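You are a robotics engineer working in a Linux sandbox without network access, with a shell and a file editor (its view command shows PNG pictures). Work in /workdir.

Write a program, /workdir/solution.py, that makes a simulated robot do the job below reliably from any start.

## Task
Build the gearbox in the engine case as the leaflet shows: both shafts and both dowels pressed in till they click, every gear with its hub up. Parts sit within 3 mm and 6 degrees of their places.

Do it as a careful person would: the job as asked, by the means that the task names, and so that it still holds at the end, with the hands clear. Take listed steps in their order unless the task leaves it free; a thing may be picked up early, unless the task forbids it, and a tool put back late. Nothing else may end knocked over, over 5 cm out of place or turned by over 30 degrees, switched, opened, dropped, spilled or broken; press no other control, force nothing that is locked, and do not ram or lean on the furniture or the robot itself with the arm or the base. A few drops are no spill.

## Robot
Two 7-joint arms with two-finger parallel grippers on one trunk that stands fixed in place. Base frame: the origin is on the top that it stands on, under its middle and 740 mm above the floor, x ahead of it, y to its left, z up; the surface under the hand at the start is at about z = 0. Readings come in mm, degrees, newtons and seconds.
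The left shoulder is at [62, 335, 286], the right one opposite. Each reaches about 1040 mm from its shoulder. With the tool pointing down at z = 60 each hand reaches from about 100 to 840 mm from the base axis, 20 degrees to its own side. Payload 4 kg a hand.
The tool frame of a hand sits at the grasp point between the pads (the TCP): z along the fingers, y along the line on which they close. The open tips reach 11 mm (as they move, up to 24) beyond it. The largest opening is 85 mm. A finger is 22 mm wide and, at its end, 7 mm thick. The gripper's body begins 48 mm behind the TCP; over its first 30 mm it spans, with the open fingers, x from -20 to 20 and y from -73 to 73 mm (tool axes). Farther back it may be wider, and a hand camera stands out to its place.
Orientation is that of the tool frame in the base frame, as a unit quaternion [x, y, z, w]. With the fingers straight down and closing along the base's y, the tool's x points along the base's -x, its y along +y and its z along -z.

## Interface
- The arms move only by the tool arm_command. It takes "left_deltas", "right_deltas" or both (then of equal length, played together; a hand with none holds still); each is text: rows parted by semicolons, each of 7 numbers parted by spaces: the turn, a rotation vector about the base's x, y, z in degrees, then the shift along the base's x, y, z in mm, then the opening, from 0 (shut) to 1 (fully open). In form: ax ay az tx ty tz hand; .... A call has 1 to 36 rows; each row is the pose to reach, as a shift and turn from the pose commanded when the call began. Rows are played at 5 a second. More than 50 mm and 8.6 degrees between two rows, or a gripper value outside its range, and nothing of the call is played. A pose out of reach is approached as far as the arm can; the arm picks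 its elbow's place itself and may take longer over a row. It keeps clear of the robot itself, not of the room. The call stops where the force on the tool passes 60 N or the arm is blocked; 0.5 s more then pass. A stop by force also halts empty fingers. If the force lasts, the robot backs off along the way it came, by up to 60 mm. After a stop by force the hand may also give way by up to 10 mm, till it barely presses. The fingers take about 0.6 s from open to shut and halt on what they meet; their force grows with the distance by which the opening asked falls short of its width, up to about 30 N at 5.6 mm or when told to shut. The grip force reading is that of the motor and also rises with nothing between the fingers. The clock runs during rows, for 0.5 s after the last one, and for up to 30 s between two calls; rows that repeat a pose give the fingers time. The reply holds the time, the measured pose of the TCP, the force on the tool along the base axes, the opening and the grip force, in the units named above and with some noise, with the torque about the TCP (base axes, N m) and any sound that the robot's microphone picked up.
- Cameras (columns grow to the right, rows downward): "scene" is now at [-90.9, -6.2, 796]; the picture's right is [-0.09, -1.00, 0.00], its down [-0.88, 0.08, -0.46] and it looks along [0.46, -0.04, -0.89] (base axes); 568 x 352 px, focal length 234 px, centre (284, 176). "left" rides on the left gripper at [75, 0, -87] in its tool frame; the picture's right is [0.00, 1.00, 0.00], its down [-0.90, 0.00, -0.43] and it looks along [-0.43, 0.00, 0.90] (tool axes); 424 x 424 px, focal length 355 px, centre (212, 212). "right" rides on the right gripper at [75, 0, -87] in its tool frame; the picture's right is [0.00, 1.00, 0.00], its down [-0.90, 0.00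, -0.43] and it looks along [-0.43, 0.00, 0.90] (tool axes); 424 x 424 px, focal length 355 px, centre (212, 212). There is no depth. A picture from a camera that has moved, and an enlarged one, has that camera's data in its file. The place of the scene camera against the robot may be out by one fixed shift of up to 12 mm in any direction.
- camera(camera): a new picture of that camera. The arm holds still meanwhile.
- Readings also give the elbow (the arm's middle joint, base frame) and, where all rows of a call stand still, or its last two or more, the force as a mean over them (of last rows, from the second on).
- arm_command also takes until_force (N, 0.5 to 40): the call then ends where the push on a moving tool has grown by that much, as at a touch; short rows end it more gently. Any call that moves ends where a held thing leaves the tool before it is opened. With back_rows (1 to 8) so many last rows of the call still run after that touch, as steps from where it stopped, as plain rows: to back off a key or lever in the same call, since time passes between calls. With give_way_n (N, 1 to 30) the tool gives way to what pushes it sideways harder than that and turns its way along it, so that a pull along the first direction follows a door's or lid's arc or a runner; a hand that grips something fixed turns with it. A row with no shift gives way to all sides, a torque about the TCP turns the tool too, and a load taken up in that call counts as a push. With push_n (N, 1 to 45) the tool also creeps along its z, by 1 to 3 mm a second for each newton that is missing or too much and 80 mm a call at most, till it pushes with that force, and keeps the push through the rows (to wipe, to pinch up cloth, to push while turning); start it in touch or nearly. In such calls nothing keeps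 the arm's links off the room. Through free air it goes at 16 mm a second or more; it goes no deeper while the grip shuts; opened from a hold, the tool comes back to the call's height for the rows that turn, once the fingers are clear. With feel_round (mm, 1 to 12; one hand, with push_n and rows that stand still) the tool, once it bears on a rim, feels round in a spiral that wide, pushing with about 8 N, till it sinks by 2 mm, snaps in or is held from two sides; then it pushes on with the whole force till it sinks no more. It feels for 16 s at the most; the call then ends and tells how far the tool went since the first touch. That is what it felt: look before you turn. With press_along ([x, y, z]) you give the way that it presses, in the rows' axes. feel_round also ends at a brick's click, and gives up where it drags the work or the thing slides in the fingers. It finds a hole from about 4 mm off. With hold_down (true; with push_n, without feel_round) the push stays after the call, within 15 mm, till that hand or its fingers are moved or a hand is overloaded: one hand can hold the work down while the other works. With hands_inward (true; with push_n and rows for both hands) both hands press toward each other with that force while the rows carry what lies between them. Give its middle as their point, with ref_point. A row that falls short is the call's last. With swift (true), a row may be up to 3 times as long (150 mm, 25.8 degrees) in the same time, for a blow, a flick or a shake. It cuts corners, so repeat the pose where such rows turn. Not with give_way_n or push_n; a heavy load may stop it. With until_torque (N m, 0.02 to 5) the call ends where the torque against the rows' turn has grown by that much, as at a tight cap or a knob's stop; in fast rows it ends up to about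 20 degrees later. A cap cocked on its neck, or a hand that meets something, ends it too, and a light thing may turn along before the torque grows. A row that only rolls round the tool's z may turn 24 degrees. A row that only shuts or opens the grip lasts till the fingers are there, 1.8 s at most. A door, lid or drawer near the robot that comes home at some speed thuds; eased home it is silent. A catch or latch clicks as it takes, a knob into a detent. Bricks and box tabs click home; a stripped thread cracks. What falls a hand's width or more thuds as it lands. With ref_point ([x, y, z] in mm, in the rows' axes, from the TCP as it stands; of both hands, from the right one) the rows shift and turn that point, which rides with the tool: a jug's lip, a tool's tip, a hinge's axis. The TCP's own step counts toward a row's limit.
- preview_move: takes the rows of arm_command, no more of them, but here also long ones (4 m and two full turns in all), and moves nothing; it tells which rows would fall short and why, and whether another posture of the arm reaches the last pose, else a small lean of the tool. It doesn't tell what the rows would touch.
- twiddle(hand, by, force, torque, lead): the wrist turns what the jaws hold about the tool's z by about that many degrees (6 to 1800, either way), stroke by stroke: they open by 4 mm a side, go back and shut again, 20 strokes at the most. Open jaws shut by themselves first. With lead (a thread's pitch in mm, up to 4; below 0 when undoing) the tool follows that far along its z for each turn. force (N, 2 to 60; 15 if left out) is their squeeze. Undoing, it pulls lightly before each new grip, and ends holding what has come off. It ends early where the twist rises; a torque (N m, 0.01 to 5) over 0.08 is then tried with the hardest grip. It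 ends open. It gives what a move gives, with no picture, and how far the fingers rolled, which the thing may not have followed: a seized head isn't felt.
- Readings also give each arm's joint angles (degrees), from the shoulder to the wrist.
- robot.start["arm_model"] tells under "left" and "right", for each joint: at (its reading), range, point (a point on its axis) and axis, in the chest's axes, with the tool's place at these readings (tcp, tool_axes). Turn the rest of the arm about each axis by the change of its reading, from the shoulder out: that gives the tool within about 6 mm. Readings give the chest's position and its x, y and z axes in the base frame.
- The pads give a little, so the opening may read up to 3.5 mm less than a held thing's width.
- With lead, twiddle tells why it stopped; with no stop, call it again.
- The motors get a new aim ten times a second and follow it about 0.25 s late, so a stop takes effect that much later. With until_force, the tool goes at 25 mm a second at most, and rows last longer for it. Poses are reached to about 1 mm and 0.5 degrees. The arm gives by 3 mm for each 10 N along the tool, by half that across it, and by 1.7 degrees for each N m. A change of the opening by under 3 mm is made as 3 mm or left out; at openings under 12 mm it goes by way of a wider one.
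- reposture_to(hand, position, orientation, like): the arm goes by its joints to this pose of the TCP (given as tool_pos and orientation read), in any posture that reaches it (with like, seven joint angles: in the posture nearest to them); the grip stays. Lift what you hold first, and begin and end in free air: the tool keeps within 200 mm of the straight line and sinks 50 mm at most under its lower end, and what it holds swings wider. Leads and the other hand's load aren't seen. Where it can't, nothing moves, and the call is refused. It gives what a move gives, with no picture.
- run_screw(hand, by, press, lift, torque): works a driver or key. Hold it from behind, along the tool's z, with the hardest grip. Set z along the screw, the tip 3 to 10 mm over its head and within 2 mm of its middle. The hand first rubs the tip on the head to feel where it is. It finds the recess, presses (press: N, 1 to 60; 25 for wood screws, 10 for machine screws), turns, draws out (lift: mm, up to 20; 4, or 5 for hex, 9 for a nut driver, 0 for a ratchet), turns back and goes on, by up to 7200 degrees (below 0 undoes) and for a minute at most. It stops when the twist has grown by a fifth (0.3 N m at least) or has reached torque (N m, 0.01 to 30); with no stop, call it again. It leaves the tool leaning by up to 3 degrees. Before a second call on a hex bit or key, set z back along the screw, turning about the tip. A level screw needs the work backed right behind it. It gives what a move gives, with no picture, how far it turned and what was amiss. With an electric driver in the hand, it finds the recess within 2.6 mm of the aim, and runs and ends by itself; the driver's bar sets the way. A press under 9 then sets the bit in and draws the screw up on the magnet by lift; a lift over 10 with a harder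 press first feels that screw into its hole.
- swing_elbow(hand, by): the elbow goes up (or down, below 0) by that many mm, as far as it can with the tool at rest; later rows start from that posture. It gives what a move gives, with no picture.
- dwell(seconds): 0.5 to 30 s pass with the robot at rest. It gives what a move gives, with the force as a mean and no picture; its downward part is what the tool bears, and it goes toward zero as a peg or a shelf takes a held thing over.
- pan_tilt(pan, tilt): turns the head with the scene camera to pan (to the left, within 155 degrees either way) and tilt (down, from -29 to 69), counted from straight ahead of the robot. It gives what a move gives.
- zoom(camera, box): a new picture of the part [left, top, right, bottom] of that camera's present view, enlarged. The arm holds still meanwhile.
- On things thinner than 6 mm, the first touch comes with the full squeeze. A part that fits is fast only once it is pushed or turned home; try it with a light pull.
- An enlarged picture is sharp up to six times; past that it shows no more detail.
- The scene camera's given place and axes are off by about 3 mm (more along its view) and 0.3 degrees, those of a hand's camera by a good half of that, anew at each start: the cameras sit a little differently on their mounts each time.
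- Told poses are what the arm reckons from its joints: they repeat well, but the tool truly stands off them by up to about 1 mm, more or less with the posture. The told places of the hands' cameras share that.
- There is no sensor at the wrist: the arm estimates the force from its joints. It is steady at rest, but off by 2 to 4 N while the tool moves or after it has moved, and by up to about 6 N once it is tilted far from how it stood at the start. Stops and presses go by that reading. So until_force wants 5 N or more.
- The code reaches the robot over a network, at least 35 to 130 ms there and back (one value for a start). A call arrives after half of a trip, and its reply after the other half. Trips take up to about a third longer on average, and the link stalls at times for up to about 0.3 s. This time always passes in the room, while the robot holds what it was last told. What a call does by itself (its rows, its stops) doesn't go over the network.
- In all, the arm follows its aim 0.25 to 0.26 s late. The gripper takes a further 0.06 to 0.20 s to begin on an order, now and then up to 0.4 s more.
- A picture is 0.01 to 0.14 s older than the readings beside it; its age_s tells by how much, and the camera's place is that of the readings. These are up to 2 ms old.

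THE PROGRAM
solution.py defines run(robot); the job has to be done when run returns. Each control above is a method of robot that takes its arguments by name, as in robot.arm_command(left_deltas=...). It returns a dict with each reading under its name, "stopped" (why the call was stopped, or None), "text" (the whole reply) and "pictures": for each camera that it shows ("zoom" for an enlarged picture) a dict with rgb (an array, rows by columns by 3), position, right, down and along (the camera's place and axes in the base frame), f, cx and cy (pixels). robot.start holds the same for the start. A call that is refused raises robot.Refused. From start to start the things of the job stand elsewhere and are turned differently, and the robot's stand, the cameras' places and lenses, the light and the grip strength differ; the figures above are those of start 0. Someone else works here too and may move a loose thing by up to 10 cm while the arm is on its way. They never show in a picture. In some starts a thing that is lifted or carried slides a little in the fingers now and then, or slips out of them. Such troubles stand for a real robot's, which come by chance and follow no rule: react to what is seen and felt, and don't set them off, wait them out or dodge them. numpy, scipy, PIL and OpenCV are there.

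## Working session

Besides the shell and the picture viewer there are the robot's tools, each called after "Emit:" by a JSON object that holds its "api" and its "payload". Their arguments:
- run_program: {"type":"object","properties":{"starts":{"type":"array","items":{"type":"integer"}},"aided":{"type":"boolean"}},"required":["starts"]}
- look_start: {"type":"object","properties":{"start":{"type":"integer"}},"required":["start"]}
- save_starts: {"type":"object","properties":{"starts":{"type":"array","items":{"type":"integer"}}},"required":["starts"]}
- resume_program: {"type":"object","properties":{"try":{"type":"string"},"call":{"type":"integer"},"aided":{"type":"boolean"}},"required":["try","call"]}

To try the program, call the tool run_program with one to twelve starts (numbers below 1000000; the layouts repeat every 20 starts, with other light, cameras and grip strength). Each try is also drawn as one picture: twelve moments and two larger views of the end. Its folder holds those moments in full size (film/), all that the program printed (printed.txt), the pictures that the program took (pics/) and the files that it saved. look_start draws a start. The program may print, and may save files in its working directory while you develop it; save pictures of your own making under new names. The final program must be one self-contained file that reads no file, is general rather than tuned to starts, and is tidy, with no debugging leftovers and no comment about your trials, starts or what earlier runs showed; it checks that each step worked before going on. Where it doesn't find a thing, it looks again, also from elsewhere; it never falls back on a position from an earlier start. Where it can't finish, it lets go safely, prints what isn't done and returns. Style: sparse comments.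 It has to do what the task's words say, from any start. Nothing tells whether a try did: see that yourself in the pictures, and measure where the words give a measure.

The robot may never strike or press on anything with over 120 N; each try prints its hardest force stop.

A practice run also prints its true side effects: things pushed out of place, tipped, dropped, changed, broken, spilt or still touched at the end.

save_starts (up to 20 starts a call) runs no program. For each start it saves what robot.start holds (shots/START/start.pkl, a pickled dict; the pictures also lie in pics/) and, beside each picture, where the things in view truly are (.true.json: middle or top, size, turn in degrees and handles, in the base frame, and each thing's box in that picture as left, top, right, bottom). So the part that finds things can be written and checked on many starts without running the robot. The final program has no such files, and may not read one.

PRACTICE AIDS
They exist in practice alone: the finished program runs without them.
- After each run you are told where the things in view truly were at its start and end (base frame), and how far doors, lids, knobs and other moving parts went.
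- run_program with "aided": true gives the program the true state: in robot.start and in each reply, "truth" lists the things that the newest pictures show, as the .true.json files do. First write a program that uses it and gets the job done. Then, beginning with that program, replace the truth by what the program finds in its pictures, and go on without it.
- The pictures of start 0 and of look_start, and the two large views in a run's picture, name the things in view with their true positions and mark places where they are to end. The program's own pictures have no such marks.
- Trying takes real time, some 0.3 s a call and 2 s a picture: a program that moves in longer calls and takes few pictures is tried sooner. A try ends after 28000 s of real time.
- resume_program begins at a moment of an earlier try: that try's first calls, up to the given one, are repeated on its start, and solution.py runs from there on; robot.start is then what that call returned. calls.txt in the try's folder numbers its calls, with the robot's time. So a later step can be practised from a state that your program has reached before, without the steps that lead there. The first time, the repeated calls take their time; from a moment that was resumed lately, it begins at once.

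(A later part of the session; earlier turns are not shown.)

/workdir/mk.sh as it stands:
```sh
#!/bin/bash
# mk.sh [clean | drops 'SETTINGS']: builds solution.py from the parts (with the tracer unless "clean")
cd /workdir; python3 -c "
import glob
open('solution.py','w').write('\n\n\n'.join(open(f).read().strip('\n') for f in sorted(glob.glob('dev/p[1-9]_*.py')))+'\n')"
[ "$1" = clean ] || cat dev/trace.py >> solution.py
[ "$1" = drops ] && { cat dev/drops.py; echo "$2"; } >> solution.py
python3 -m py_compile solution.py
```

```bash
cd /workdir && wc -l dev/p*.py && cat dev/p7_job.py
```

```text
   81 dev/p1_geom.py
  282 dev/p2_shapes.py
  271 dev/p3_vision.py
  205 dev/p4_arm.py
  245 dev/p5_bench.py
  298 dev/p6_plan.py
  506 dev/p7_job.py
 1888 total


# ---------------------------------------------------------------- the job

HEAD_FIELD = 460, 240


class Job:
    def __init__(self, robot):
        self.robot = robot
        self.arms = [Arm(robot, side) for side in ('left', 'right')]
        self.arm = self.arms[1]
        self.bench = Bench()
        self.scene_error = np.zeros(3)
        self.head_record = self.hand_record = self.viewpoint = None

    def space(self):
        return Space(self.bench, self.arm, [self.arm.load])

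    def travel(self, goal):
        arm, space = self.arm, self.space()
        postures = []
        while not postures and not space.straight(goal):
            route = space.route(goal)
            if not route:
                raise Trouble(f'no free way for the {arm.side} arm')
            if near(route.start, arm.aim, 1, 1):
                postures = route.postures
            else:
                arm.move(route.start)
        for a, b in zip(postures, postures[1:]):
            for q in np.linspace(a, b, int(np.abs(b - a).max() / 70) + 2)[1:]:
                arm.settle(q)
        arm.move(goal)

    def park(self):
        if not near(self.arm.aim, self.arm.rest, 5, 5):
            self.travel(self.arm.rest)

    def use(self, arm):
        if arm is not self.arm:
            self.park()
            self.arm = arm

    # Looking

    def mosaic(self):
        """The bench as the head sees it, put together from six enlarged pictures."""
        self.robot.pan_tilt(pan=0, tilt=62)
        whole, f = Picture.of(self.robot.start['pictures']['scene']), 1200
        tile = np.array(whole.rgb.shape[1::-1])
        size = tile * whole.f / f
        shots = [[self.robot.zoom(camera='scene', box=np.r_[corner, corner + size].tolist())['pictures']['zoom']
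                  for corner in whole.centre + .5 + size * [(-1.5, row), (-.5, row), (.5, row)]] for row in (-1, 0)]
        rgb = np.vstack([np.hstack([shot['rgb'] for shot in row]) for row in shots])
        return Picture.of(dict(shots[0][0], rgb=rgb, f=f, cx=1.5 * tile[0], cy=tile[1]), self.scene_error)

    def survey(self):
        """Finds the case and all loose parts anew."""
        bench, first = self.bench, self.bench.board is None
        if not first:
            self.park()
        picture = self.mosaic()
        board = bench.find_board(picture)
        if board.score < .3:
            raise Trouble('the parts board is not in view')
        if first:
            sight = picture.pose.p - board.pose.p
            self.scene_error = -sight * board.pose.p[2] / sight[2]
            picture.pose = picture.pose.shifted(self.scene_error)
        bench.board = Pose((board.pose.p + first * self.scene_error) * [1, 1, 0], turn(Z, bearing(board.pose.R[:, 0])))
        bench.case, bench.leaflet = bench.find_case(picture).pose, bench.find_leaflet(picture).pose
        bench.scan(picture, bench.board.p, HEAD_FIELD, [part for part in bench.loose() if part is not self.arm.load])
        if not self.head_record:
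            self.align(picture)
        for part in sorted(bench.loose(), key=lambda part: -part.shape.radius):
            if not part.pose and not self.arm.load:
                self.search(part, picture)

    def align(self, picture):
        """Corrects what the head saw by a look at the case from close by, and keeps both pictures."""
        bench = self.bench
        case, middle = bench.case, bench.case.at(CASE_MIDDLE)
        self.hover_over(middle)
        close = self.find_case(middle, 140)
        error, bench.case = (bench.case.p - case.p) * [1, 1, 0], case
        bench.shift(error)
        self.scene_error += error
        picture.pose = picture.pose.shifted(error)
        self.head_record, self.hand_record = bench.record(picture), bench.record(close)
        self.viewpoint = self.arm, self.arm.aim

    def hover_over(self, point, facing=None, normal=Z):
        """Brings the camera of the handier arm high over a point, if need be with the tool's y facing a given way."""
        options = []
        for arm in self.arms if facing is None and not self.arm.load else [self.arm]:
            space = Space(self.bench, arm, [arm.load])
            for azimuth, pitch, away in product(range(0, 360, 15), (0, -20, 20), (210, 170)):
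                R = tool_axes(azimuth, pitch)
                pose = Pose(point - R @ [15, 0, away], R)
                q = space.posture(pose)
                if q is not None and space.roomy(pose, 12):
                    way = np.abs(q - arm.joints).max() / 80 if facing is None else angle(R[:, 1], facing) / 5
                    slant = 30 * max(.5 - abs(unit(pose.at(arm.lens.pose.p) - point) @ normal), 0)
                    cost = strain(q) + way + slant + abs(pitch) / 5 - away / 40 + (arm is not self.arm)
                    options.append((cost + 10 * (not space.roomy(pose, 1)), arm, pose))
        if not options:
            raise Trouble('a place is out of reach')
        _, arm, pose = min(options, key=lambda option: option[0])
        self.use(arm)
        self.travel(pose)

    def clues(self, part, picture):
        """Lists of places where a missing part may be, the likeliest first."""
        bench, seat = self.bench, self.bench.case.at(part.seat.p)
        if part.lost_at is not None and np.linalg.norm((part.lost_at - seat)[:2]) < 30:
            rises = np.arange(0, part.entry - part.seat.p[2] + 15, 12)
            yield [seat + Z * (part.shape.height / 2 + rise) for rise in rises]
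        yield from bench.changes(picture, self.head_record, part.shape, bench.board.p, HEAD_FIELD)
        if part.lost_at is not None:
            yield [np.r_[part.lost_at[:2], level] for level in bench.levels(part.shape, part.lost_at)]
            self.use(self.viewpoint[0])
            self.travel(self.viewpoint[1])
            middle = bench.case.at(CASE_MIDDLE)
            yield from bench.changes(self.find_case(middle, 140), self.hand_record, part.shape, middle, (130, 130))
        middle = bench.board.at(16 * Z)
        view = picture.without([bench.case.at(CASE_HULL), *bench.known()]).warped(middle, -Z, 1.3, HEAD_FIELD)
        yield from ([spot] for spot in busy_spots(view, middle)[:3])
        for x, way in zip(range(-360, 361, 180), (1, -1, 1, -1, 1)):
            yield from ([bench.board.at([x, y * way, 16])] for y in (-150, 0, 150))

    def search(self, part, picture):
        """Goes over the bench with the hand cameras for a part that the head did not recognise."""
        bench = self.bench
        for places in self.clues(part, picture):
            middle = places[len(places) // 2]
            self.arm.opening = OPENING
            try:
                self.hover_over(middle, None, X if isinstance(part.shape, Shaft) else Z)
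            except Trouble:
                continue
            if len(places) == 1 or not self.examine(part, places, .5):
                bench.scan(self.arm.look(middle, 125), middle, (125, 125), [part])
            if part.pose:
                return
        bench.mistakes.clear()

    def find_case(self, point, half):
        bench = self.bench
        picture = self.arm.look(point, half).without(bench.known())
        fit = refine(picture, CASE, bench.case, [3, 3, 1, .1, .1, 1], (2, 1, .5))
        if fit.score < .72:
            elsewhere = bench.find_case(self.arm.look(point, 300)).pose
            fit = max(fit, refine(picture, CASE, elsewhere, [3, 3, 1, .1, .1, 1], (2, 1, .5)), key=score_of)
        if fit.score < .5:
            raise Trouble('the case is not where it was')
        bench.case = fit.pose
        return picture

    def glance(self, part, places, least):
        """A picture of some places that lie one behind the other, and the part's pose if it shows there."""
        bench, shape, middle = self.bench, part.shape, np.mean(places, 0)
        within = max(14, shape.height / 3)
        half = max(shape.radius, shape.height / 2) + 11 + within + np.ptp(places, axis=0).max() / 4
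        higher = [body for body in bench.known([part]) if body[:, 2].max() > middle[2] + shape.radius]
        picture = self.arm.look(middle, half).without(higher)
        return picture, bench.recognise(picture, shape, places, least, within, guess=part.pose)

    def examine(self, part, places, least):
        """Looks for the part near some places; tells whether it is there."""
        picture, part.pose = self.glance(part, places, least)
        if part.pose and isinstance(part.shape, Shaft) and not self.bench.in_rack(part.pose, picture.pose.p):
            self.cross_check(part, picture)
        elif part.pose:
            part.pose = self.bench.settled(picture, part.shape, part.pose)
        return bool(part.pose)

    def cross_check(self, part, first):
        """One picture leaves a stray shaft's height, slope and direction in doubt; a second from aside settles them."""
        arm, shape, middle = self.arm, part.shape, part.shape.middle(part.pose)
        sight = unit(middle - first.pose.p)
        about = unit(part.pose.axis - sight * (sight @ part.pose.axis))
        views = [pivoted(arm.aim, middle, turn(about, degrees)) for degrees in (18, -18, 11, -11)]
        aside = next(filter(self.space().straight, views), None)
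        if aside:
            arm.move(aside)
            second, other = self.glance(part, [middle], .4)
            fit = triangulate(shape, [first, second], [part.pose, other or part.pose])
            part.pose = fit.pose if fit.score > .55 and self.bench.above_ground(shape, fit.pose) else None

    def spot(self, part):
        """Finds a loose part anew from close by; tells whether it lay where it was thought to."""
        bench, shape = self.bench, part.shape
        middle = shape.middle(part.pose)
        sight = unit(middle - self.arm.pose.at(self.arm.lens.pose.p))
        if self.examine(part, [middle + sight * off for off in (0, -10, 10)], .47 if bench.obscure(part) else .58):
            return True
        bench.scan(self.arm.look(middle, 200), middle, (130, 130), [part])
        if not part.pose or np.linalg.norm(shape.middle(part.pose) - middle) > 20:
            bench.mistakes.append((shape, middle))
            part.lost_at = middle if part.lost_at is None else part.lost_at
        if not part.pose:
            raise Trouble(f'the {part.name} is not where it was')
        return False

    def check_hold(self):
        """Sees how the part lies in the hand now; tells whether it could make that out."""
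        arm = self.arm
        shape = arm.load.shape
        picture = arm.look(shape.middle(arm.load.pose), max(shape.radius, shape.height / 2) + 12)
        picture.pose = arm.pose.inverse() @ picture.pose
        picture.mask[:] = 1
        slack = [.05, .2, 2, .05, .05, 5] if arm.load.pressed_in else [1.5, .3, 2, .3, 2, 5]
        fit = polish(picture, shape, arm.hold, slack)
        if fit.score < .55 or isinstance(shape, Shaft):
            pivot, down = Z * (tip_depth(arm.width) - 5), -arm.pose.R[2] * [1, 0, 1]
            if isinstance(shape, Shaft):
                changes, down = product(range(-3, 55, 3), [0]), -arm.hold.axis
            else:
                changes, slack = product(range(-3, 13, 3), range(-24, 25, 6)), [2, .3, 2, .5, 4, 3]
            guesses = [pivoted(arm.hold, pivot, turn(Y, tilt)).shifted(slide * down) for slide, tilt in changes]
            other = max((refine(picture, shape, guess, slack, (1.5, .8)) for guess in guesses), key=score_of)
            other = polish(picture, shape, other.pose, slack)
            fit = other if other.score > fit.score + .1 else fit
        if fit.score > .4:
            # A small change is as likely an error of sight as a slide.
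            change = fit.pose.p - arm.hold.p
            arm.hold = fit.pose.shifted(-change / 2) if np.linalg.norm(change) < 1.5 else fit.pose
            arm.load.pose = arm.pose @ arm.hold
        return fit.score > .4

    def seen_seated(self, part):
        bench, shape = self.bench, part.shape
        seat = bench.case @ part.seat
        picture = self.arm.look(shape.middle(seat), max(shape.radius, shape.height / 2) + 20)
        for shaft in [other for other in bench.parts if other.fitted and isinstance(other.shape, Shaft)]:
            pose = bench.pose_of(shaft)
            picture.hide(pose.at(shaft.shape.above(seat.p[2] + shape.height - pose.p[2])))
        fit = polish(picture, shape, seat, [.7, .7, 4, 2, 2, 5])
        return fit.score > .45 and bench.at_seat(part, fit.pose)

    def seated(self, part):
        """Whether the part shows at its seat, from where the hand is or else from above."""
        if self.arm.lens.sees(self.arm.pose.local(self.bench.case.at(part.seat.p))) and self.seen_seated(part):
            return True
        seat = self.bench.case.at(part.seat.p)
        self.hover_over(seat, self.bench.case.R[:, 0] * self.arm.sign)
        self.find_case(seat, 130)
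        return self.seen_seated(part)

    # Taking

    def approach(self, part):
        """Hovers over the part till the arm that is to take it has had a fresh look at it."""
        fresh, kept, tried = False, None, list(part.tried)
        for looks in range(5):
            middle = part.shape.middle(part.pose)
            normal = part.pose.axis if isinstance(part.shape, Gear) or abs(part.pose.axis[2]) > .6 else Z
            # After a change of hands, the hand that has just looked keeps the part if it can take it at all.
            grasp = fresh and looks > 1 and best_grasp(self.bench, [self.arm], part, self.arm, kept, tried)
            grasp = grasp or best_grasp(self.bench, self.arms, part, self.arm, kept, tried)
            if not grasp and fresh:
                break
            if not grasp:
                self.hover_over(middle, None, normal)
                fresh = self.spot(part)
                continue
            part.tried.append(grasp.pose)
            hover = grasp.pose.shifted(-20 * grasp.pose.axis)
            tips = hover.at(hand_points(round(grasp.opening))[0])[:, 2].min()
            hover = hover.shifted(Z * max(part.pose.at(part.shape.hull)[:, 2].max() + 35 - tips, 20))
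            if fresh and grasp.arm is self.arm:
                self.arm.opening = min(grasp.opening, OPENING)
                self.travel(hover)
                return grasp
            self.use(grasp.arm)
            self.arm.opening = min(grasp.opening + 20, OPENING)
            if looks and not fresh or abs(unit(hover.at(self.arm.lens.pose.p) - middle) @ normal) < .7:
                self.hover_over(middle, hover.R[:, 1], normal)
            else:
                self.travel(hover)
            fresh, kept = self.spot(part), grasp.pose.R
        raise Trouble(f'no way to take the {part.name}')

    def take(self, part):
        shape = part.shape
        if not part.pose:
            raise Trouble(f'the {part.name} cannot be found')
        grasp = self.approach(part)
        arm, hover, planned = self.arm, self.arm.aim, part.pose
        arm.move(grasp.pose.shifted(-20 * grasp.pose.axis), 15)
        picture = arm.look(shape.middle(planned), max(shape.radius, shape.height / 3) + 12)
        grazing = 1 - unit(shape.middle(planned) - picture.pose.p)[2] ** 2
        fit = polish(picture, shape, planned, [2 - grazing, 2 - grazing, .1 + 1.5 * grazing ** 2, .1, .1, 3])
        if fit.score > (.5 if self.bench.obscure(part) else .35):
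            part.pose = fit.pose
        elif not self.bench.obscure(part):
            raise Trouble(f'the {part.name} has been moved')
        goal = grasp.pose.shifted(shape.middle(part.pose) - shape.middle(planned))
        if not arm.feel(goal) and np.linalg.norm(arm.pose.p - goal.p) > 2.5:
            raise Trouble(f'something is in the way of the {part.name}')
        arm.grip(0)
        if abs(arm.width - grasp.width) > 3:
            part.fumbles += 1
            if part.fumbles % 3 == 0:
                self.bench.rule_out(part)
            raise Trouble(f'the {part.name} is not between the fingers')
        arm.load, arm.hold, arm.load_width = part, squared(shape, arm.pose.inverse() @ part.pose), arm.width
        arm.move(arm.aim.shifted(Z * min(hover.p[2] - arm.aim.p[2], 40)), 10)

    # Putting

    def plan_release(self, purposes, kept):
        """The purpose, the release and a pose to hover at above it."""
        arm, space, part = self.arm, self.space(), self.arm.load
        for purpose in purposes:
            options = releases(space, part, arm.hold, arm.width, purpose, destinations(space, part, purpose))
            for release in sorted(options, key=lambda way: way.cost + 1.5 * detour(arm, way.pose, way.q, kept))[:5]:
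                clear = 45 if isinstance(part.shape, Shaft) else 15 if purpose == 'fit' and not part.pressed_in else 35
                hover = release.pose.shifted(clear * Z)
                if purpose == 'fit':
                    hover = self.over(hover, self.bench.case.p[2] + part.entry + clear)
                if space.straight(hover) or space.route(hover):
                    return purpose, release, hover
        raise Trouble(f'no way to set the {part.name} down')

    def over(self, pose, height):
        """The pose raised till the lowest point of the load is at a height."""
        return pose.shifted(Z * (height - pose.at(self.arm.carried())[:, 2].min()))

    def put(self, part, purposes=PURPOSES):
        arm, bench, fresh = self.arm, self.bench, False
        for _ in range(6):
            purpose, release, hover = self.plan_release(purposes, arm.aim.R if fresh else None)
            if fresh and near(hover, arm.aim, 12, 8):
                break
            seat = bench.case.at(part.seat.p * [1, 1, 0] + DECK * Z)
            slanted = angle(hover.axis, -Z) > 23
            if purpose == 'fit' and slanted:
                self.hover_over(seat, hover.R[:, 1])
                self.find_case(seat, 130)
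            self.travel(hover)
            if purpose == 'fit' and not slanted:
                self.find_case(seat, 70 if part.pressed_in else 120)
            if purpose != 'lay' and not self.check_hold() and purpose == 'fit':
                purposes = PURPOSES[1:]
            fresh = True
        else:
            raise Trouble(f'no steady hold on the {part.name}')
        if purpose != 'fit':
            if arm.feel(release.pose.shifted(8 * Z), 8, 5):
                arm.feel(release.pose, 6, 2)
            self.let_go(release, hover)
        elif part.pressed_in:
            self.press_in(part, release, hover)
        else:
            self.slide_on(part, release, hover)

    def let_go(self, release, hover):
        self.arm.grip(release.opening)
        self.arm.move(self.arm.aim.shifted(Z * (hover.p[2] - self.arm.aim.p[2])), 20)

    def depth(self, part):
        """How far the foot of the held part is below the mouth of its seat."""
        foot, _ = footing(part.shape, self.arm.hold, 'fit')
        return part.entry - self.bench.case.local(self.arm.pose.at(foot))[2]

    def slide_on(self, part, release, hover):
        arm, goal = self.arm, release.pose
        arm.move(hover.shifted(-8 * Z))
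        for force in (8, 12, 16):
            if arm.feel(goal, force) or arm.pose.p[2] - goal.p[2] < 3 or self.depth(part) < 8:
                break
            # Caught on the shaft's shoulder, which has pushed the hand toward its middle.
            aside = 1.3 * (arm.pose.p - arm.aim.p) * [1, 1, 0]
            goal = goal.shifted(aside)
            arm.play([arm.aim.shifted(aside + 2 * Z)])
        if self.depth(part) < 8:
            arm.move(hover)
            return
        self.let_go(release, hover)
        part.pose, part.lost_at = None, self.bench.case.at(part.seat.p)
        part.fitted = self.seated(part)
        if not part.fitted:
            raise Trouble(f'the {part.name} is not at its seat')

    def clicked(self):
        """Whether there has been one more click than the fitted parts account for; a pop undoes a click."""
        return sum(arm.clicks for arm in self.arms) > sum(part.fitted and part.pressed_in for part in self.bench.parts)

    def entered(self, part):
        return self.clicked() or self.depth(part) > 3

    def press_in(self, part, release, hover):
        arm = self.arm
        if arm.feel(hover.shifted(Z * (self.depth(part) + 4)), 8, 5):
            arm.feel(release.pose.shifted(-2 * Z), 8, 1.5)
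        early = self.depth(part) < -6
        if not early and not self.entered(part):
            arm.play([arm.aim] * 10, push_n=10, feel_round=min(3 + 1.5 * part.misses, 6), press_along=[0, 0, -1])
        if not self.entered(part):
            part.misses += 1
            arm.move(arm.aim.shifted(10 * Z), 10)
            arm.move(hover, 10)
            if early or part.misses % 3 == 0:
                self.put(part, PURPOSES[1:])
            return
        if not self.clicked():
            left = part.entry - part.seat.p[2] - self.depth(part)
            arm.feel(arm.aim.shifted(-Z * (left + 8.5)), 30, 1.5)
        arm.play([Pose(arm.pose.p - .5 * Z, arm.aim.R)])
        self.let_go(release, hover.shifted(Z * part.shape.height / 2))
        part.pose, part.lost_at = None, self.bench.case.at(part.seat.p)
        self.press_home(part)

    def push_on(self, part):
        arm, top = self.arm, self.bench.case.at(part.seat.at(Z * part.shape.height))
        above = Pose(top + Z * (tip_depth(0) + 25), swing(arm.aim.axis, -Z) @ arm.aim.R)
        self.travel(above)
        arm.grip(0)
        arm.feel(above.shifted(-40 * Z), 38, 2)
        arm.move(above)

    def press_home(self, part):
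        """While a click is missing, pushes with the shut fingers on this part and then on the earlier ones."""
        for suspect in [part, *(other for other in self.bench.parts if other.fitted and other.pressed_in)]:
            if not self.clicked():
                self.push_on(suspect)
        part.fitted = self.clicked()
        if not part.fitted:
            part.misses += 1
            raise Trouble(f'the {part.name} did not click')

    def finish(self, part):
        """Completes a part that is found standing at its seat."""
        part.pose = None
        if part.pressed_in:
            self.press_home(part)
        part.fitted = True

    # The whole

    def recover(self, part):
        """Lets go of what is not held, and finds out how things stand."""
        arm = self.arm
        if not arm.load:
            arm.grip(max(arm.opening, arm.width + 10))
            by_seat = np.linalg.norm((arm.aim.p - self.bench.case.at(part.seat.p))[:2]) < 80
            if by_seat and not part.fitted and not part.pose and self.seated(part):
                self.finish(part)
        self.survey()

    def persist(self, step, part=None, tries=4):
        """Repeats a step till it tells that it is done."""
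        trouble, past = None, []
        for _ in range(tries):
            try:
                if trouble and part:
                    self.recover(part)
                trouble = None
                if step() is not False:
                    return
            except Exception as error:
                trouble = error
                past.append(str(error))
                if past.count(str(error)) > 4 and not isinstance(error, Slipped):
                    break
        raise Trouble(trouble or f'the {part.name} does not go on')

    def advance(self, part):
        """Takes the part and puts it in its seat, or down in a handier way; tells whether it is fitted."""
        if not part.fitted and not self.arm.load:
            if part.pose and self.bench.at_seat(part, part.pose):
                self.finish(part)
            else:
                self.take(part)
        if not part.fitted:
            self.put(part)
        return part.fitted

    def build(self):
        for arm in self.arms:
            self.persist(arm.wake)
        self.persist(self.survey)
        for part in self.bench.parts:
            self.persist(lambda: self.advance(part), part, 20)

    def leave(self):
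        """Sets down what is still in the hand and takes the arms out of the way."""
        arm = self.arm
        if arm.load:
            self.put(arm.load, PURPOSES[1:])
        if arm.opening < arm.width:
            arm.grip(arm.width + 10)
        self.park()


def run(robot):
    job = Job(robot)
    for stage in (job.build, lambda: job.persist(job.leave)):
        try:
            stage()
        except Trouble as trouble:
            print(f'Stopped: {trouble}.')
    if job.bench.loose():
        print('Not fitted:', ', '.join(part.name for part in job.bench.loose()))
```

```bash
cd /workdir && cat dev/inspect_end.py; tail -30 runs/041_start214/calls.txt; ls runs/041_start214 runs/053_start214; cat runs/053_start214/printed.txt | head -40
```

```text
# ======================= end inspection (development only) =======================
def run(robot):
    seen = {}
    def note(reply):
        for t in reply.get('truth', []):
            if any(k in t['name'] for k in ('gear', 'shaft', 'bush', 'dowel')) and 'gearbox' not in t['name']:
                seen[t['name'], round(t['centre'][1] / 60)] = t
        return reply
    robot.pan_tilt(pan=0, tilt=62)
    whole = Picture.of(note(robot.camera(camera='scene'))['pictures']['scene'])
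    main = next(np.array(t['centre']) for t in seen.values() if 'main' in t['name'])
    u = whole.project(main * [1, 1, 0] + [0, 20, 40])
    note(robot.zoom(camera='scene', box=[u[0] - 52, u[1] - 32, u[0] + 52, u[1] + 32]))
    print(len(seen), '; '.join('%s %s t%s' % (t['name'][:14], (np.array(t['centre']) - main * [1, 1, 0]).round().astype(int).tolist(), t.get('tilt')) for t in seen.values()))
337 592.1 s zoom
338 594.3 s arm_command
339 595.9 s arm_command
340 597.0 s arm_command
341 598.2 s arm_command
342 599.5 s arm_command
343 602.5 s reposture_to
344 605.5 s reposture_to
345 606.5 s arm_command
346 606.6 s zoom
347 608.4 s arm_command
348 609.5 s arm_command
349 609.6 s zoom
350 611.5 s arm_command
351 613.0 s arm_command
352 614.8 s arm_command
353 616.2 s arm_command
354 619.4 s reposture_to
355 620.4 s arm_command
356 620.5 s zoom
357 620.6 s zoom
358 622.7 s arm_command
359 625.3 s arm_command
360 627.2 s arm_command
361 628.0 s arm_command
362 629.2 s arm_command
363 630.8 s arm_command
364 634.9 s reposture_to
365 638.9 s reposture_to
366 639.8 s arm_command
runs/041_start214:
calls.txt
film
film.png
pics
printed.txt
solution.py

runs/053_start214:
calls.txt
film
film.png
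pics
printed.txt
solution.py
12 largest silver [0, -41, 44] t0; small black ge [0, 0, 60] t0; large silver g [0, -41, 60] t0; small silver g [0, -41, 76] t0; large black ge [0, 0, 92] t0; smallest silve [0, -41, 92] t0; bronze bush [0, -41, 105] t0; black main sha [0, 0, 75] t0; silver counter [0, -41, 75] t0; hollow dowel [43, -74, 42] t180; hollow dowel [-34, 109, 41] t0; middle black g [0, 0, 76] t0
```

```bash
cd /workdir && ./mk.sh && md5sum solution.py
```

```text
82d7d4e6784bdad9a8d96d9938c17334  solution.py
```

Emit:
{"api": "run_program", "payload": {"starts": [214,225,226,227,228,229,230,231]}}

```text
start 214: the program ran to its end; ended at 576 s after 337 calls; force stops 0; side effects: none; picture: runs/055_start214/film.png
truly, at the start (base frame, mm): largest silver gear middle [198.0, 143.0, 15.0], turned -63.0 degrees; small black gear middle [479.0, -144.0, 20.0], turned -23.0 degrees; large silver gear middle [308.0, 282.0, 20.0], turned 83.0 degrees; middle black gear middle [176.0, -304.0, 8.0], turned -49.0 degrees; small silver gear middle [456.0, 118.0, 20.0], turned 33.0 degrees; large black gear middle [238.0, -202.0, 20.0], turned -124.0 degrees; smallest silver gear middle [203.0, 254.0, 14.0], turned 128.0 degrees; bronze bush middle [301.0, -431.0, 6.0], turned 45.0 degrees; black main shaft middle [440.0, -230.0, 71.0], turned -90.0 degrees; silver countershaft middle [440.0, -290.0, 71.0], turned -90.0 degrees; hollow dowel middle [498.0, -191.0, 5.0], turned 151.0 degrees; hollow dowel middle [439.0, 49.0, 17.0], turned 139.0 degrees; left engine case middle [321.0, -40.0, 27.0], turned -90.0 degrees; gearbox parts board middle [350.0, -40.0, 15.0], turned -90.0 degrees; gearbox leaflet middle [630.0, -18.0, 133.0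], turned -91.0 degrees
truly, at the end (base frame, mm): largest silver gear middle [325.0, -103.0, 44.0], turned -149.0 degrees; small black gear middle [325.0, -62.0, 60.0], turned 5.0 degrees; large silver gear middle [325.0, -103.0, 60.0], turned 70.0 degrees; small silver gear middle [325.0, -103.0, 76.0], turned 33.0 degrees; large black gear middle [325.0, -62.0, 92.0], turned -90.0 degrees; smallest silver gear middle [325.0, -103.0, 92.0], turned 55.0 degrees; black main shaft middle [325.0, -62.0, 75.0], turned -61.0 degrees; hollow dowel middle [291.0, 47.0, 41.0], turned -116.0 degrees; hollow dowel middle [368.0, -136.0, 41.0], turned -154.0 degrees; orange shop t-shirt middle [407.0, 533.0, 44.0], its own corners (two of the hem, then the upper outer ends) [[399.0, 627.0, 3.0], [426.0, 523.0, 2.0], [279.0, 614.0, 12.0], [467.0, 602.0, 1.0]], the middle of its top edge [376.0, 423.0, 5.0], 12% lying open
fitted 12, 337 calls, sim 576 s, real 357 s []

start 225: the program ran to its end; ended at 776 s after 372 calls; force stops 0; side effects: none; picture: runs/055_start225/film.png
truly, at the start (base frame, mm): largest silver gear middle [144.0, 133.0, 14.0], turned -160.0 degrees; small black gear middle [306.0, -141.0, 20.0], turned -180.0 degrees; large silver gear middle [394.0, 325.0, 20.0], turned 13.0 degrees; middle black gear middle [162.0, -321.0, 16.0], turned 68.0 degrees; small silver gear middle [390.0, -100.0, 20.0], turned -51.0 degrees; large black gear middle [150.0, -91.0, 14.0], turned 67.0 degrees; smallest silver gear middle [159.0, 214.0, 15.0], turned 48.0 degrees; bronze bush middle [243.0, -380.0, 6.0], turned -27.0 degrees; black main shaft middle [390.0, -180.0, 71.0], turned -90.0 degrees; silver countershaft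 middle [390.0, -240.0, 71.0], turned -90.0 degrees; hollow dowel middle [373.0, 134.0, 18.0], turned 75.0 degrees; gearbox leaflet middle [558.0, 21.0, 133.0], turned -94.0 degrees; gearbox parts board middle [300.0, 10.0, 15.0], turned -90.0 degrees; left engine case middle [271.0, 10.0, 27.0], turned -90.0 degrees
truly, at the end (base frame, mm): largest silver gear middle [275.0, -53.0, 44.0], turned 128.0 degrees; small black gear middle [275.0, -12.0, 60.0], turned 165.0 degrees; large silver gear middle [275.0, -53.0, 60.0], turned -36.0 degrees; middle black gear middle [162.0, -321.0, 16.0], turned 68.0 degrees; small silver gear middle [275.0, -53.0, 76.0], turned -66.0 degrees; large black gear middle [150.0, -91.0, 14.0], turned 67.0 degrees; smallest silver gear middle [158.0, 214.0, 15.0], turned 48.0 degrees; bronze bush middle [243.0, -380.0, 6.0], turned -27.0 degrees; black main shaft middle [275.0, -12.0, 75.0], turned -60.0 degrees; silver countershaft middle [275.0, -53.0, 75.0], turned -45.0 degrees; hollow dowel middle [374.0, 134.0, 18.0], turned 75.0 degrees; orange shop t-shirt middle [357.0, 583.0, 44.0], its own corners (two of the hem, then the upper outer ends) [[349.0, 677.0, 3.0], [376.0, 573.0, 2.0], [229.0, 664.0, 12.0], [417.0, 652.0, 1.0]], the middle of its top edge [326.0, 473.0, 5.0], 12% lying open; gearbox leaflet middle [558.0, 21.0, 133.0], turned -94.0 degrees; gearbox parts board middle [300.0, 10.0, 15.0], turned -90.0 degrees
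<run_path>.Abort: too many troubles
fitted 6, 372 calls, sim 775 s, real 548 s ['144:middle black gear is not where it was', '176:middle black gear is not between fingers', '199:middle black gear is not between fingers', '216:middle black gear is not where it was', '260:middle black gear is not between fingers', '285:middle black gear is not where it was', '372:middle black gear cannot be found']

start 226: the program ran to its end; ended at 603 s after 339 calls; force stops 0; side effects: none; picture: runs/055_start226/film.png
truly, at the start (base frame, mm): largest silver gear middle [175.0, 319.0, 20.0], turned 154.0 degrees; small black gear middle [440.0, 88.0, 15.0], turned 49.0 degrees; large silver gear middle [200.0, 437.0, 8.0], turned -54.0 degrees; middle black gear middle [194.0, -245.0, 20.0], turned 138.0 degrees; small silver gear middle [423.0, 176.0, 20.0], turned 103.0 degrees; large black gear middle [121.0, -70.0, 8.0], turned 12.0 degrees; smallest silver gear middle [134.0, 196.0, 8.0], turned 145.0 degrees; bronze bush middle [351.0, -172.0, 18.0], turned 95.0 degrees; black main shaft middle [390.0, -130.0, 71.0], turned -90.0 degrees; silver countershaft middle [390.0, -190.0, 71.0], turned -90.0 degrees; hollow dowel middle [392.0, 229.0, 17.0], turned -38.0 degrees; hollow dowel middle [422.0, -162.0, 17.0], turned 177.0 degrees; gearbox leaflet middle [575.0, 47.0, 133.0], turned -88.0 degrees; gearbox parts board middle [300.0, 60.0, 15.0], turned -90.0 degrees; left engine case middle [271.0, 60.0, 27.0], turned -90.0 degrees; orange shop t-shirt middle [358.0, 633.0, 44.0], its own corners (two of the hem, then the upper outer ends) [[350.0, 727.0, 3.0], [376.0, 623.0, 2.0], [229.0, 714.0, 12.0], [417.0, 702.0, 1.0]], the middle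 of its top edge [326.0, 523.0, 5.0], 12% lying open
truly, at the end (base frame, mm): largest silver gear middle [275.0, -3.0, 44.0], turned 138.0 degrees; small black gear middle [275.0, 38.0, 60.0], turned 84.0 degrees; large silver gear middle [275.0, -3.0, 60.0], turned 126.0 degrees; small silver gear middle [275.0, -3.0, 76.0], turned 89.0 degrees; large black gear middle [275.0, 38.0, 92.0], turned 72.0 degrees; smallest silver gear middle [275.0, -3.0, 92.0], turned 85.0 degrees; black main shaft middle [275.0, 38.0, 75.0], turned -45.0 degrees; silver countershaft middle [275.0, -3.0, 75.0], turned -60.0 degrees; hollow dowel middle [241.0, 147.0, 41.0], turned -167.0 degrees; hollow dowel middle [317.0, -37.0, 41.0], turned -94.0 degrees; orange shop t-shirt middle [358.0, 633.0, 44.0], its own corners (two of the hem, then the upper outer ends) [[350.0, 727.0, 3.0], [376.0, 623.0, 2.0], [229.0, 714.0, 12.0], [417.0, 702.0, 1.0]], the middle of its top edge [326.0, 523.0, 5.0], 12% lying open
fitted 12, 339 calls, sim 602 s, real 382 s []

start 227: the program ran to its end; ended at 518 s after 310 calls; force stops 0; side effects: none; picture: runs/055_start227/film.png
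truly, at the start (base frame, mm): largest silver gear middle [133.0, 68.0, 8.0], turned 101.0 degrees; small black gear middle [414.0, -190.0, 20.0], turned -126.0 degrees; large silver gear middle [341.0, 222.0, 20.0], turned 113.0 degrees; middle black gear middle [175.0, -357.0, 20.0], turned 16.0 degrees; small silver gear middle [378.0, 114.0, 20.0], turned -121.0 degrees; large black gear middle [153.0, -131.0, 15.0], turned 56.0 degrees; smallest silver gear middle [202.0, 193.0, 20.0], turned 81.0 degrees; bronze bush middle [378.0, -438.0, 18.0], turned 7.0 degrees; black main shaft middle [390.0, -280.0, 71.0], turned -90.0 degrees; silver countershaft middle [390.0, -340.0, 71.0], turned -90.0 degrees; hollow dowel middle [255.0, -270.0, 17.0], turned 105.0 degrees; hollow dowel middle [427.0, -55.0, 17.0], turned 134.0 degrees; gearbox leaflet middle [561.0, -59.0, 133.0], turned -88.0 degrees; left engine case middle [271.0, -90.0, 27.0], turned -90.0 degrees; gearbox parts board middle [300.0, -90.0, 15.0], turned -90.0 degrees
truly, at the end (base frame, mm): largest silver gear middle [275.0, -153.0, 44.0], turned 40.0 degrees; small black gear middle [275.0, -112.0, 60.0], turned -83.0 degrees; large silver gear middle [275.0, -153.0, 60.0], turned 153.0 degrees; small silver gear middle [275.0, -153.0, 76.0], turned -136.0 degrees; large black gear middle [275.0, -112.0, 92.0], turned 144.0 degrees; smallest silver gear middle [275.0, -153.0, 92.0], turned 76.0 degrees; black main shaft middle [275.0, -112.0, 75.0], turned -33.0 degrees; hollow dowel middle [318.0, -187.0, 41.0], turned 101.0 degrees; orange shop t-shirt middle [358.0, 483.0, 44.0], its own corners (two of the hem, then the upper outer ends) [[350.0, 577.0, 3.0], [376.0, 473.0, 2.0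], [229.0, 564.0, 12.0], [417.0, 552.0, 1.0]], the middle of its top edge [326.0, 373.0, 5.0], 12% lying open
fitted 12, 310 calls, sim 518 s, real 327 s []

start 228: the program ran to its end; ended at 499 s after 298 calls; force stops 0; side effects: none; picture: runs/055_start228/film.png
truly, at the start (base frame, mm): largest silver gear middle [126.0, 190.0, 8.0], turned 3.0 degrees; small black gear middle [418.0, 128.0, 20.0], turned 112.0 degrees; large silver gear middle [422.0, 381.0, 20.0], turned 166.0 degrees; middle black gear middle [207.0, -198.0, 20.0], turned 61.0 degrees; small silver gear middle [356.0, 265.0, 20.0], turned -143.0 degrees; large black gear middle [310.0, -174.0, 20.0], turned -51.0 degrees; smallest silver gear middle [219.0, 396.0, 20.0], turned 159.0 degrees; bronze bush middle [272.0, -248.0, 18.0], turned -113.0 degrees; black main shaft middle [390.0, -130.0, 71.0], turned -90.0 degrees; silver countershaft middle [390.0, -190.0, 71.0], turned -90.0 degrees; hollow dowel middle [273.0, -121.0, 17.0], turned -105.0 degrees; hollow dowel middle [298.0, -97.0, 17.0], turned 2.0 degrees; gearbox leaflet middle [566.0, 108.0, 133.0], turned -93.0 degrees; left engine case middle [271.0, 60.0, 27.0], turned -90.0 degrees; gearbox parts board middle [300.0, 60.0, 15.0], turned -90.0 degrees; orange shop t-shirt middle [357.0, 633.0, 44.0], its own corners (two of the hem, then the upper outer ends) [[349.0, 727.0, 3.0], [376.0, 623.0, 2.0], [229.0, 714.0, 12.0], [417.0, 702.0, 1.0]], the middle of its top edge [325.0, 523.0, 5.0], 12% lying open
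truly, at the end (base frame, mm): largest silver gear middle [275.0, -3.0, 44.0], turned -40.0 degrees; small black gear middle [275.0, 38.0, 60.0], turned 115.0 degrees; large silver gear middle [275.0, -3.0, 60.0], turned 46.0 degrees; small silver gear middle [275.0, -3.0, 76.0], turned 127.0 degrees; large black gear middle [275.0, 38.0, 92.0], turned -36.0 degrees; smallest silver gear middle [275.0, -3.0, 92.0], turned 99.0 degrees; black main shaft middle [275.0, 38.0, 75.0], turned -44.0 degrees; hollow dowel middle [318.0, -36.0, 41.0], turned -123.0 degrees; orange shop t-shirt middle [357.0, 633.0, 44.0], its own corners (two of the hem, then the upper outer ends) [[349.0, 727.0, 3.0], [376.0, 623.0, 2.0], [229.0, 714.0, 12.0], [417.0, 702.0, 1.0]], the middle of its top edge [325.0, 523.0, 5.0], 12% lying open
fitted 12, 298 calls, sim 498 s, real 333 s []

start 229: the program ran to its end; ended at 552 s after 327 calls; force stops 0; side effects: none; picture: runs/055_start229/film.png
truly, at the start (base frame, mm): largest silver gear middle [199.0, 174.0, 15.0], turned -164.0 degrees; small black gear middle [328.0, -264.0, 20.0], turned 144.0 degrees; large silver gear middle [369.0, 290.0, 20.0], turned 35.0 degrees; middle black gear middle [199.0, -371.0, 8.0], turned -20.0 degrees; small silver gear middle [449.0, 67.0, 20.0], turned 7.0 degrees; large black gear middle [184.0, -36.0, 8.0], turned 155.0 degrees; smallest silver gear middle [209.0, 294.0, 15.0], turned 32.0 degrees; bronze bush middle [452.0, -379.0, 18.0], turned 115.0 degrees; black main shaft middle [440.0, -230.0, 71.0], turned -90.0 degrees; silver countershaft middle [440.0, -290.0, 71.0], turned -90.0 degrees; hollow dowel middle [410.0, 125.0, 17.0], turned -168.0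 degrees; hollow dowel middle [479.0, -125.0, 17.0], turned -140.0 degrees; gearbox leaflet middle [613.0, -43.0, 133.0], turned -89.0 degrees; left engine case middle [321.0, -40.0, 27.0], turned -90.0 degrees; gearbox parts board middle [350.0, -40.0, 15.0], turned -90.0 degrees
truly, at the end (base frame, mm): largest silver gear middle [326.0, -103.0, 44.0], turned 107.0 degrees; large silver gear middle [325.0, -103.0, 60.0], turned -56.0 degrees; small silver gear middle [326.0, -103.0, 76.0], turned -38.0 degrees; large black gear middle [325.0, -62.0, 92.0], turned 80.0 degrees; smallest silver gear middle [325.0, -103.0, 92.0], turned -35.0 degrees; black main shaft middle [325.0, -62.0, 75.0], turned -30.0 degrees; hollow dowel middle [291.0, 47.0, 41.0], turned -74.0 degrees; hollow dowel middle [368.0, -136.0, 41.0], turned -129.0 degrees; orange shop t-shirt middle [407.0, 533.0, 44.0], its own corners (two of the hem, then the upper outer ends) [[399.0, 627.0, 3.0], [426.0, 523.0, 2.0], [279.0, 614.0, 12.0], [467.0, 602.0, 1.0]], the middle of its top edge [376.0, 423.0, 5.0], 12% lying open
fitted 12, 327 calls, sim 552 s, real 346 s ['269:second dowel has been moved']

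start 230: the program ran to its end; ended at 576 s after 322 calls; force stops 0; side effects: none; picture: runs/055_start230/film.png
truly, at the start (base frame, mm): largest silver gear middle [194.0, 416.0, 14.0], turned -166.0 degrees; small black gear middle [366.0, -44.0, 20.0], turned 77.0 degrees; large silver gear middle [367.0, 342.0, 20.0], turned 32.0 degrees; middle black gear middle [177.0, -195.0, 8.0], turned -22.0 degrees; small silver gear middle [467.0, 8.0, 20.0], turned 98.0 degrees; large black gear middle [197.0, 84.0, 8.0], turned 83.0 degrees; smallest silver gear middle [183.0, 323.0, 8.0], turned -14.0 degrees; bronze bush middle [298.0, -233.0, 18.0], turned 85.0 degrees; black main shaft middle [440.0, -80.0, 71.0], turned -90.0 degrees; silver countershaft middle [440.0, -140.0, 71.0], turned -90.0 degrees; hollow dowel middle [416.0, 24.0, 19.0], turned -85.0 degrees; hollow dowel middle [507.0, 175.0, 5.0], turned -47.0 degrees; orange shop t-shirt middle [407.0, 683.0, 44.0], its own corners (two of the hem, then the upper outer ends) [[399.0, 777.0, 3.0], [426.0, 673.0, 2.0], [278.0, 764.0, 12.0], [467.0, 752.0, 1.0]], the middle of its top edge [375.0, 573.0, 5.0], 12% lying open; left engine case middle [321.0, 110.0, 27.0], turned -90.0 degrees; gearbox parts board middle [350.0, 110.0, 15.0], turned -90.0 degrees; gearbox leaflet middle [625.0, 110.0, 133.0], turned -90.0 degrees
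truly, at the end (base frame, mm): largest silver gear middle [325.0, 47.0, 44.0], turned 147.0 degrees; large silver gear middle [325.0, 47.0, 60.0], turned 19.0 degrees; small silver gear middle [325.0, 47.0, 76.0], turned 128.0 degrees; large black gear middle [325.0, 88.0, 92.0], turned 173.0 degrees; smallest silver gear middle [326.0, 47.0, 92.0], turned -74.0 degrees; black main shaft middle [325.0, 88.0, 75.0], turned -119.0 degrees; silver countershaft middle [325.0, 47.0, 75.0], turned -46.0 degrees; hollow dowel middle [368.0, 14.0, 41.0], turned 177.0 degrees; orange shop t-shirt middle [407.0, 683.0, 44.0], its own corners (two of the hem, then the upper outer ends) [[399.0, 777.0, 3.0], [426.0, 673.0, 2.0], [278.0, 764.0, 12.0], [467.0, 752.0, 1.0]], the middle of its top edge [375.0, 573.0, 5.0], 12% lying open
fitted 12, 322 calls, sim 576 s, real 343 s []

start 231: the program ran to its end; ended at 623 s after 342 calls; force stops 0; side effects: none; picture: runs/055_start231/film.png
truly, at the start (base frame, mm): largest silver gear middle [153.0, 183.0, 16.0], turned -11.0 degrees; small black gear middle [429.0, -122.0, 20.0], turned 14.0 degrees; large silver gear middle [418.0, 202.0, 20.0], turned -14.0 degrees; middle black gear middle [152.0, -327.0, 14.0], turned -57.0 degrees; small silver gear middle [295.0, 157.0, 20.0], turned -172.0 degrees; large black gear middle [148.0, 12.0, 14.0], turned -152.0 degrees; smallest silver gear middle [192.0, 294.0, 20.0], turned -18.0 degrees; black main shaft middle [390.0, -230.0, 71.0], turned -90.0 degrees; silver countershaft middle [390.0, -290.0, 71.0], turned -90.0 degrees; gearbox leaflet middle [575.0, -40.0, 133.0], turned -90.0 degrees; gearbox parts board middle [300.0, -40.0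, 15.0], turned -90.0 degrees; left engine case middle [271.0, -40.0, 27.0], turned -90.0 degrees
truly, at the end (base frame, mm): largest silver gear middle [275.0, -103.0, 44.0], turned -86.0 degrees; large silver gear middle [275.0, -103.0, 60.0], turned 42.0 degrees; small silver gear middle [275.0, -104.0, 76.0], turned 148.0 degrees; large black gear middle [276.0, -62.0, 92.0], turned -64.0 degrees; smallest silver gear middle [276.0, -103.0, 92.0], turned 12.0 degrees; bronze bush middle [275.0, -103.0, 105.0], turned -17.0 degrees; black main shaft middle [275.0, -62.0, 75.0], turned -59.0 degrees; silver countershaft middle [275.0, -103.0, 75.0], turned -13.0 degrees; hollow dowel middle [318.0, -137.0, 41.0], turned -124.0 degrees; orange shop t-shirt middle [358.0, 533.0, 44.0], its own corners (two of the hem, then the upper outer ends) [[350.0, 627.0, 3.0], [376.0, 523.0, 2.0], [229.0, 614.0, 12.0], [417.0, 602.0, 1.0]], the middle of its top edge [326.0, 423.0, 5.0], 12% lying open
fitted 12, 342 calls, sim 623 s, real 380 s []
```

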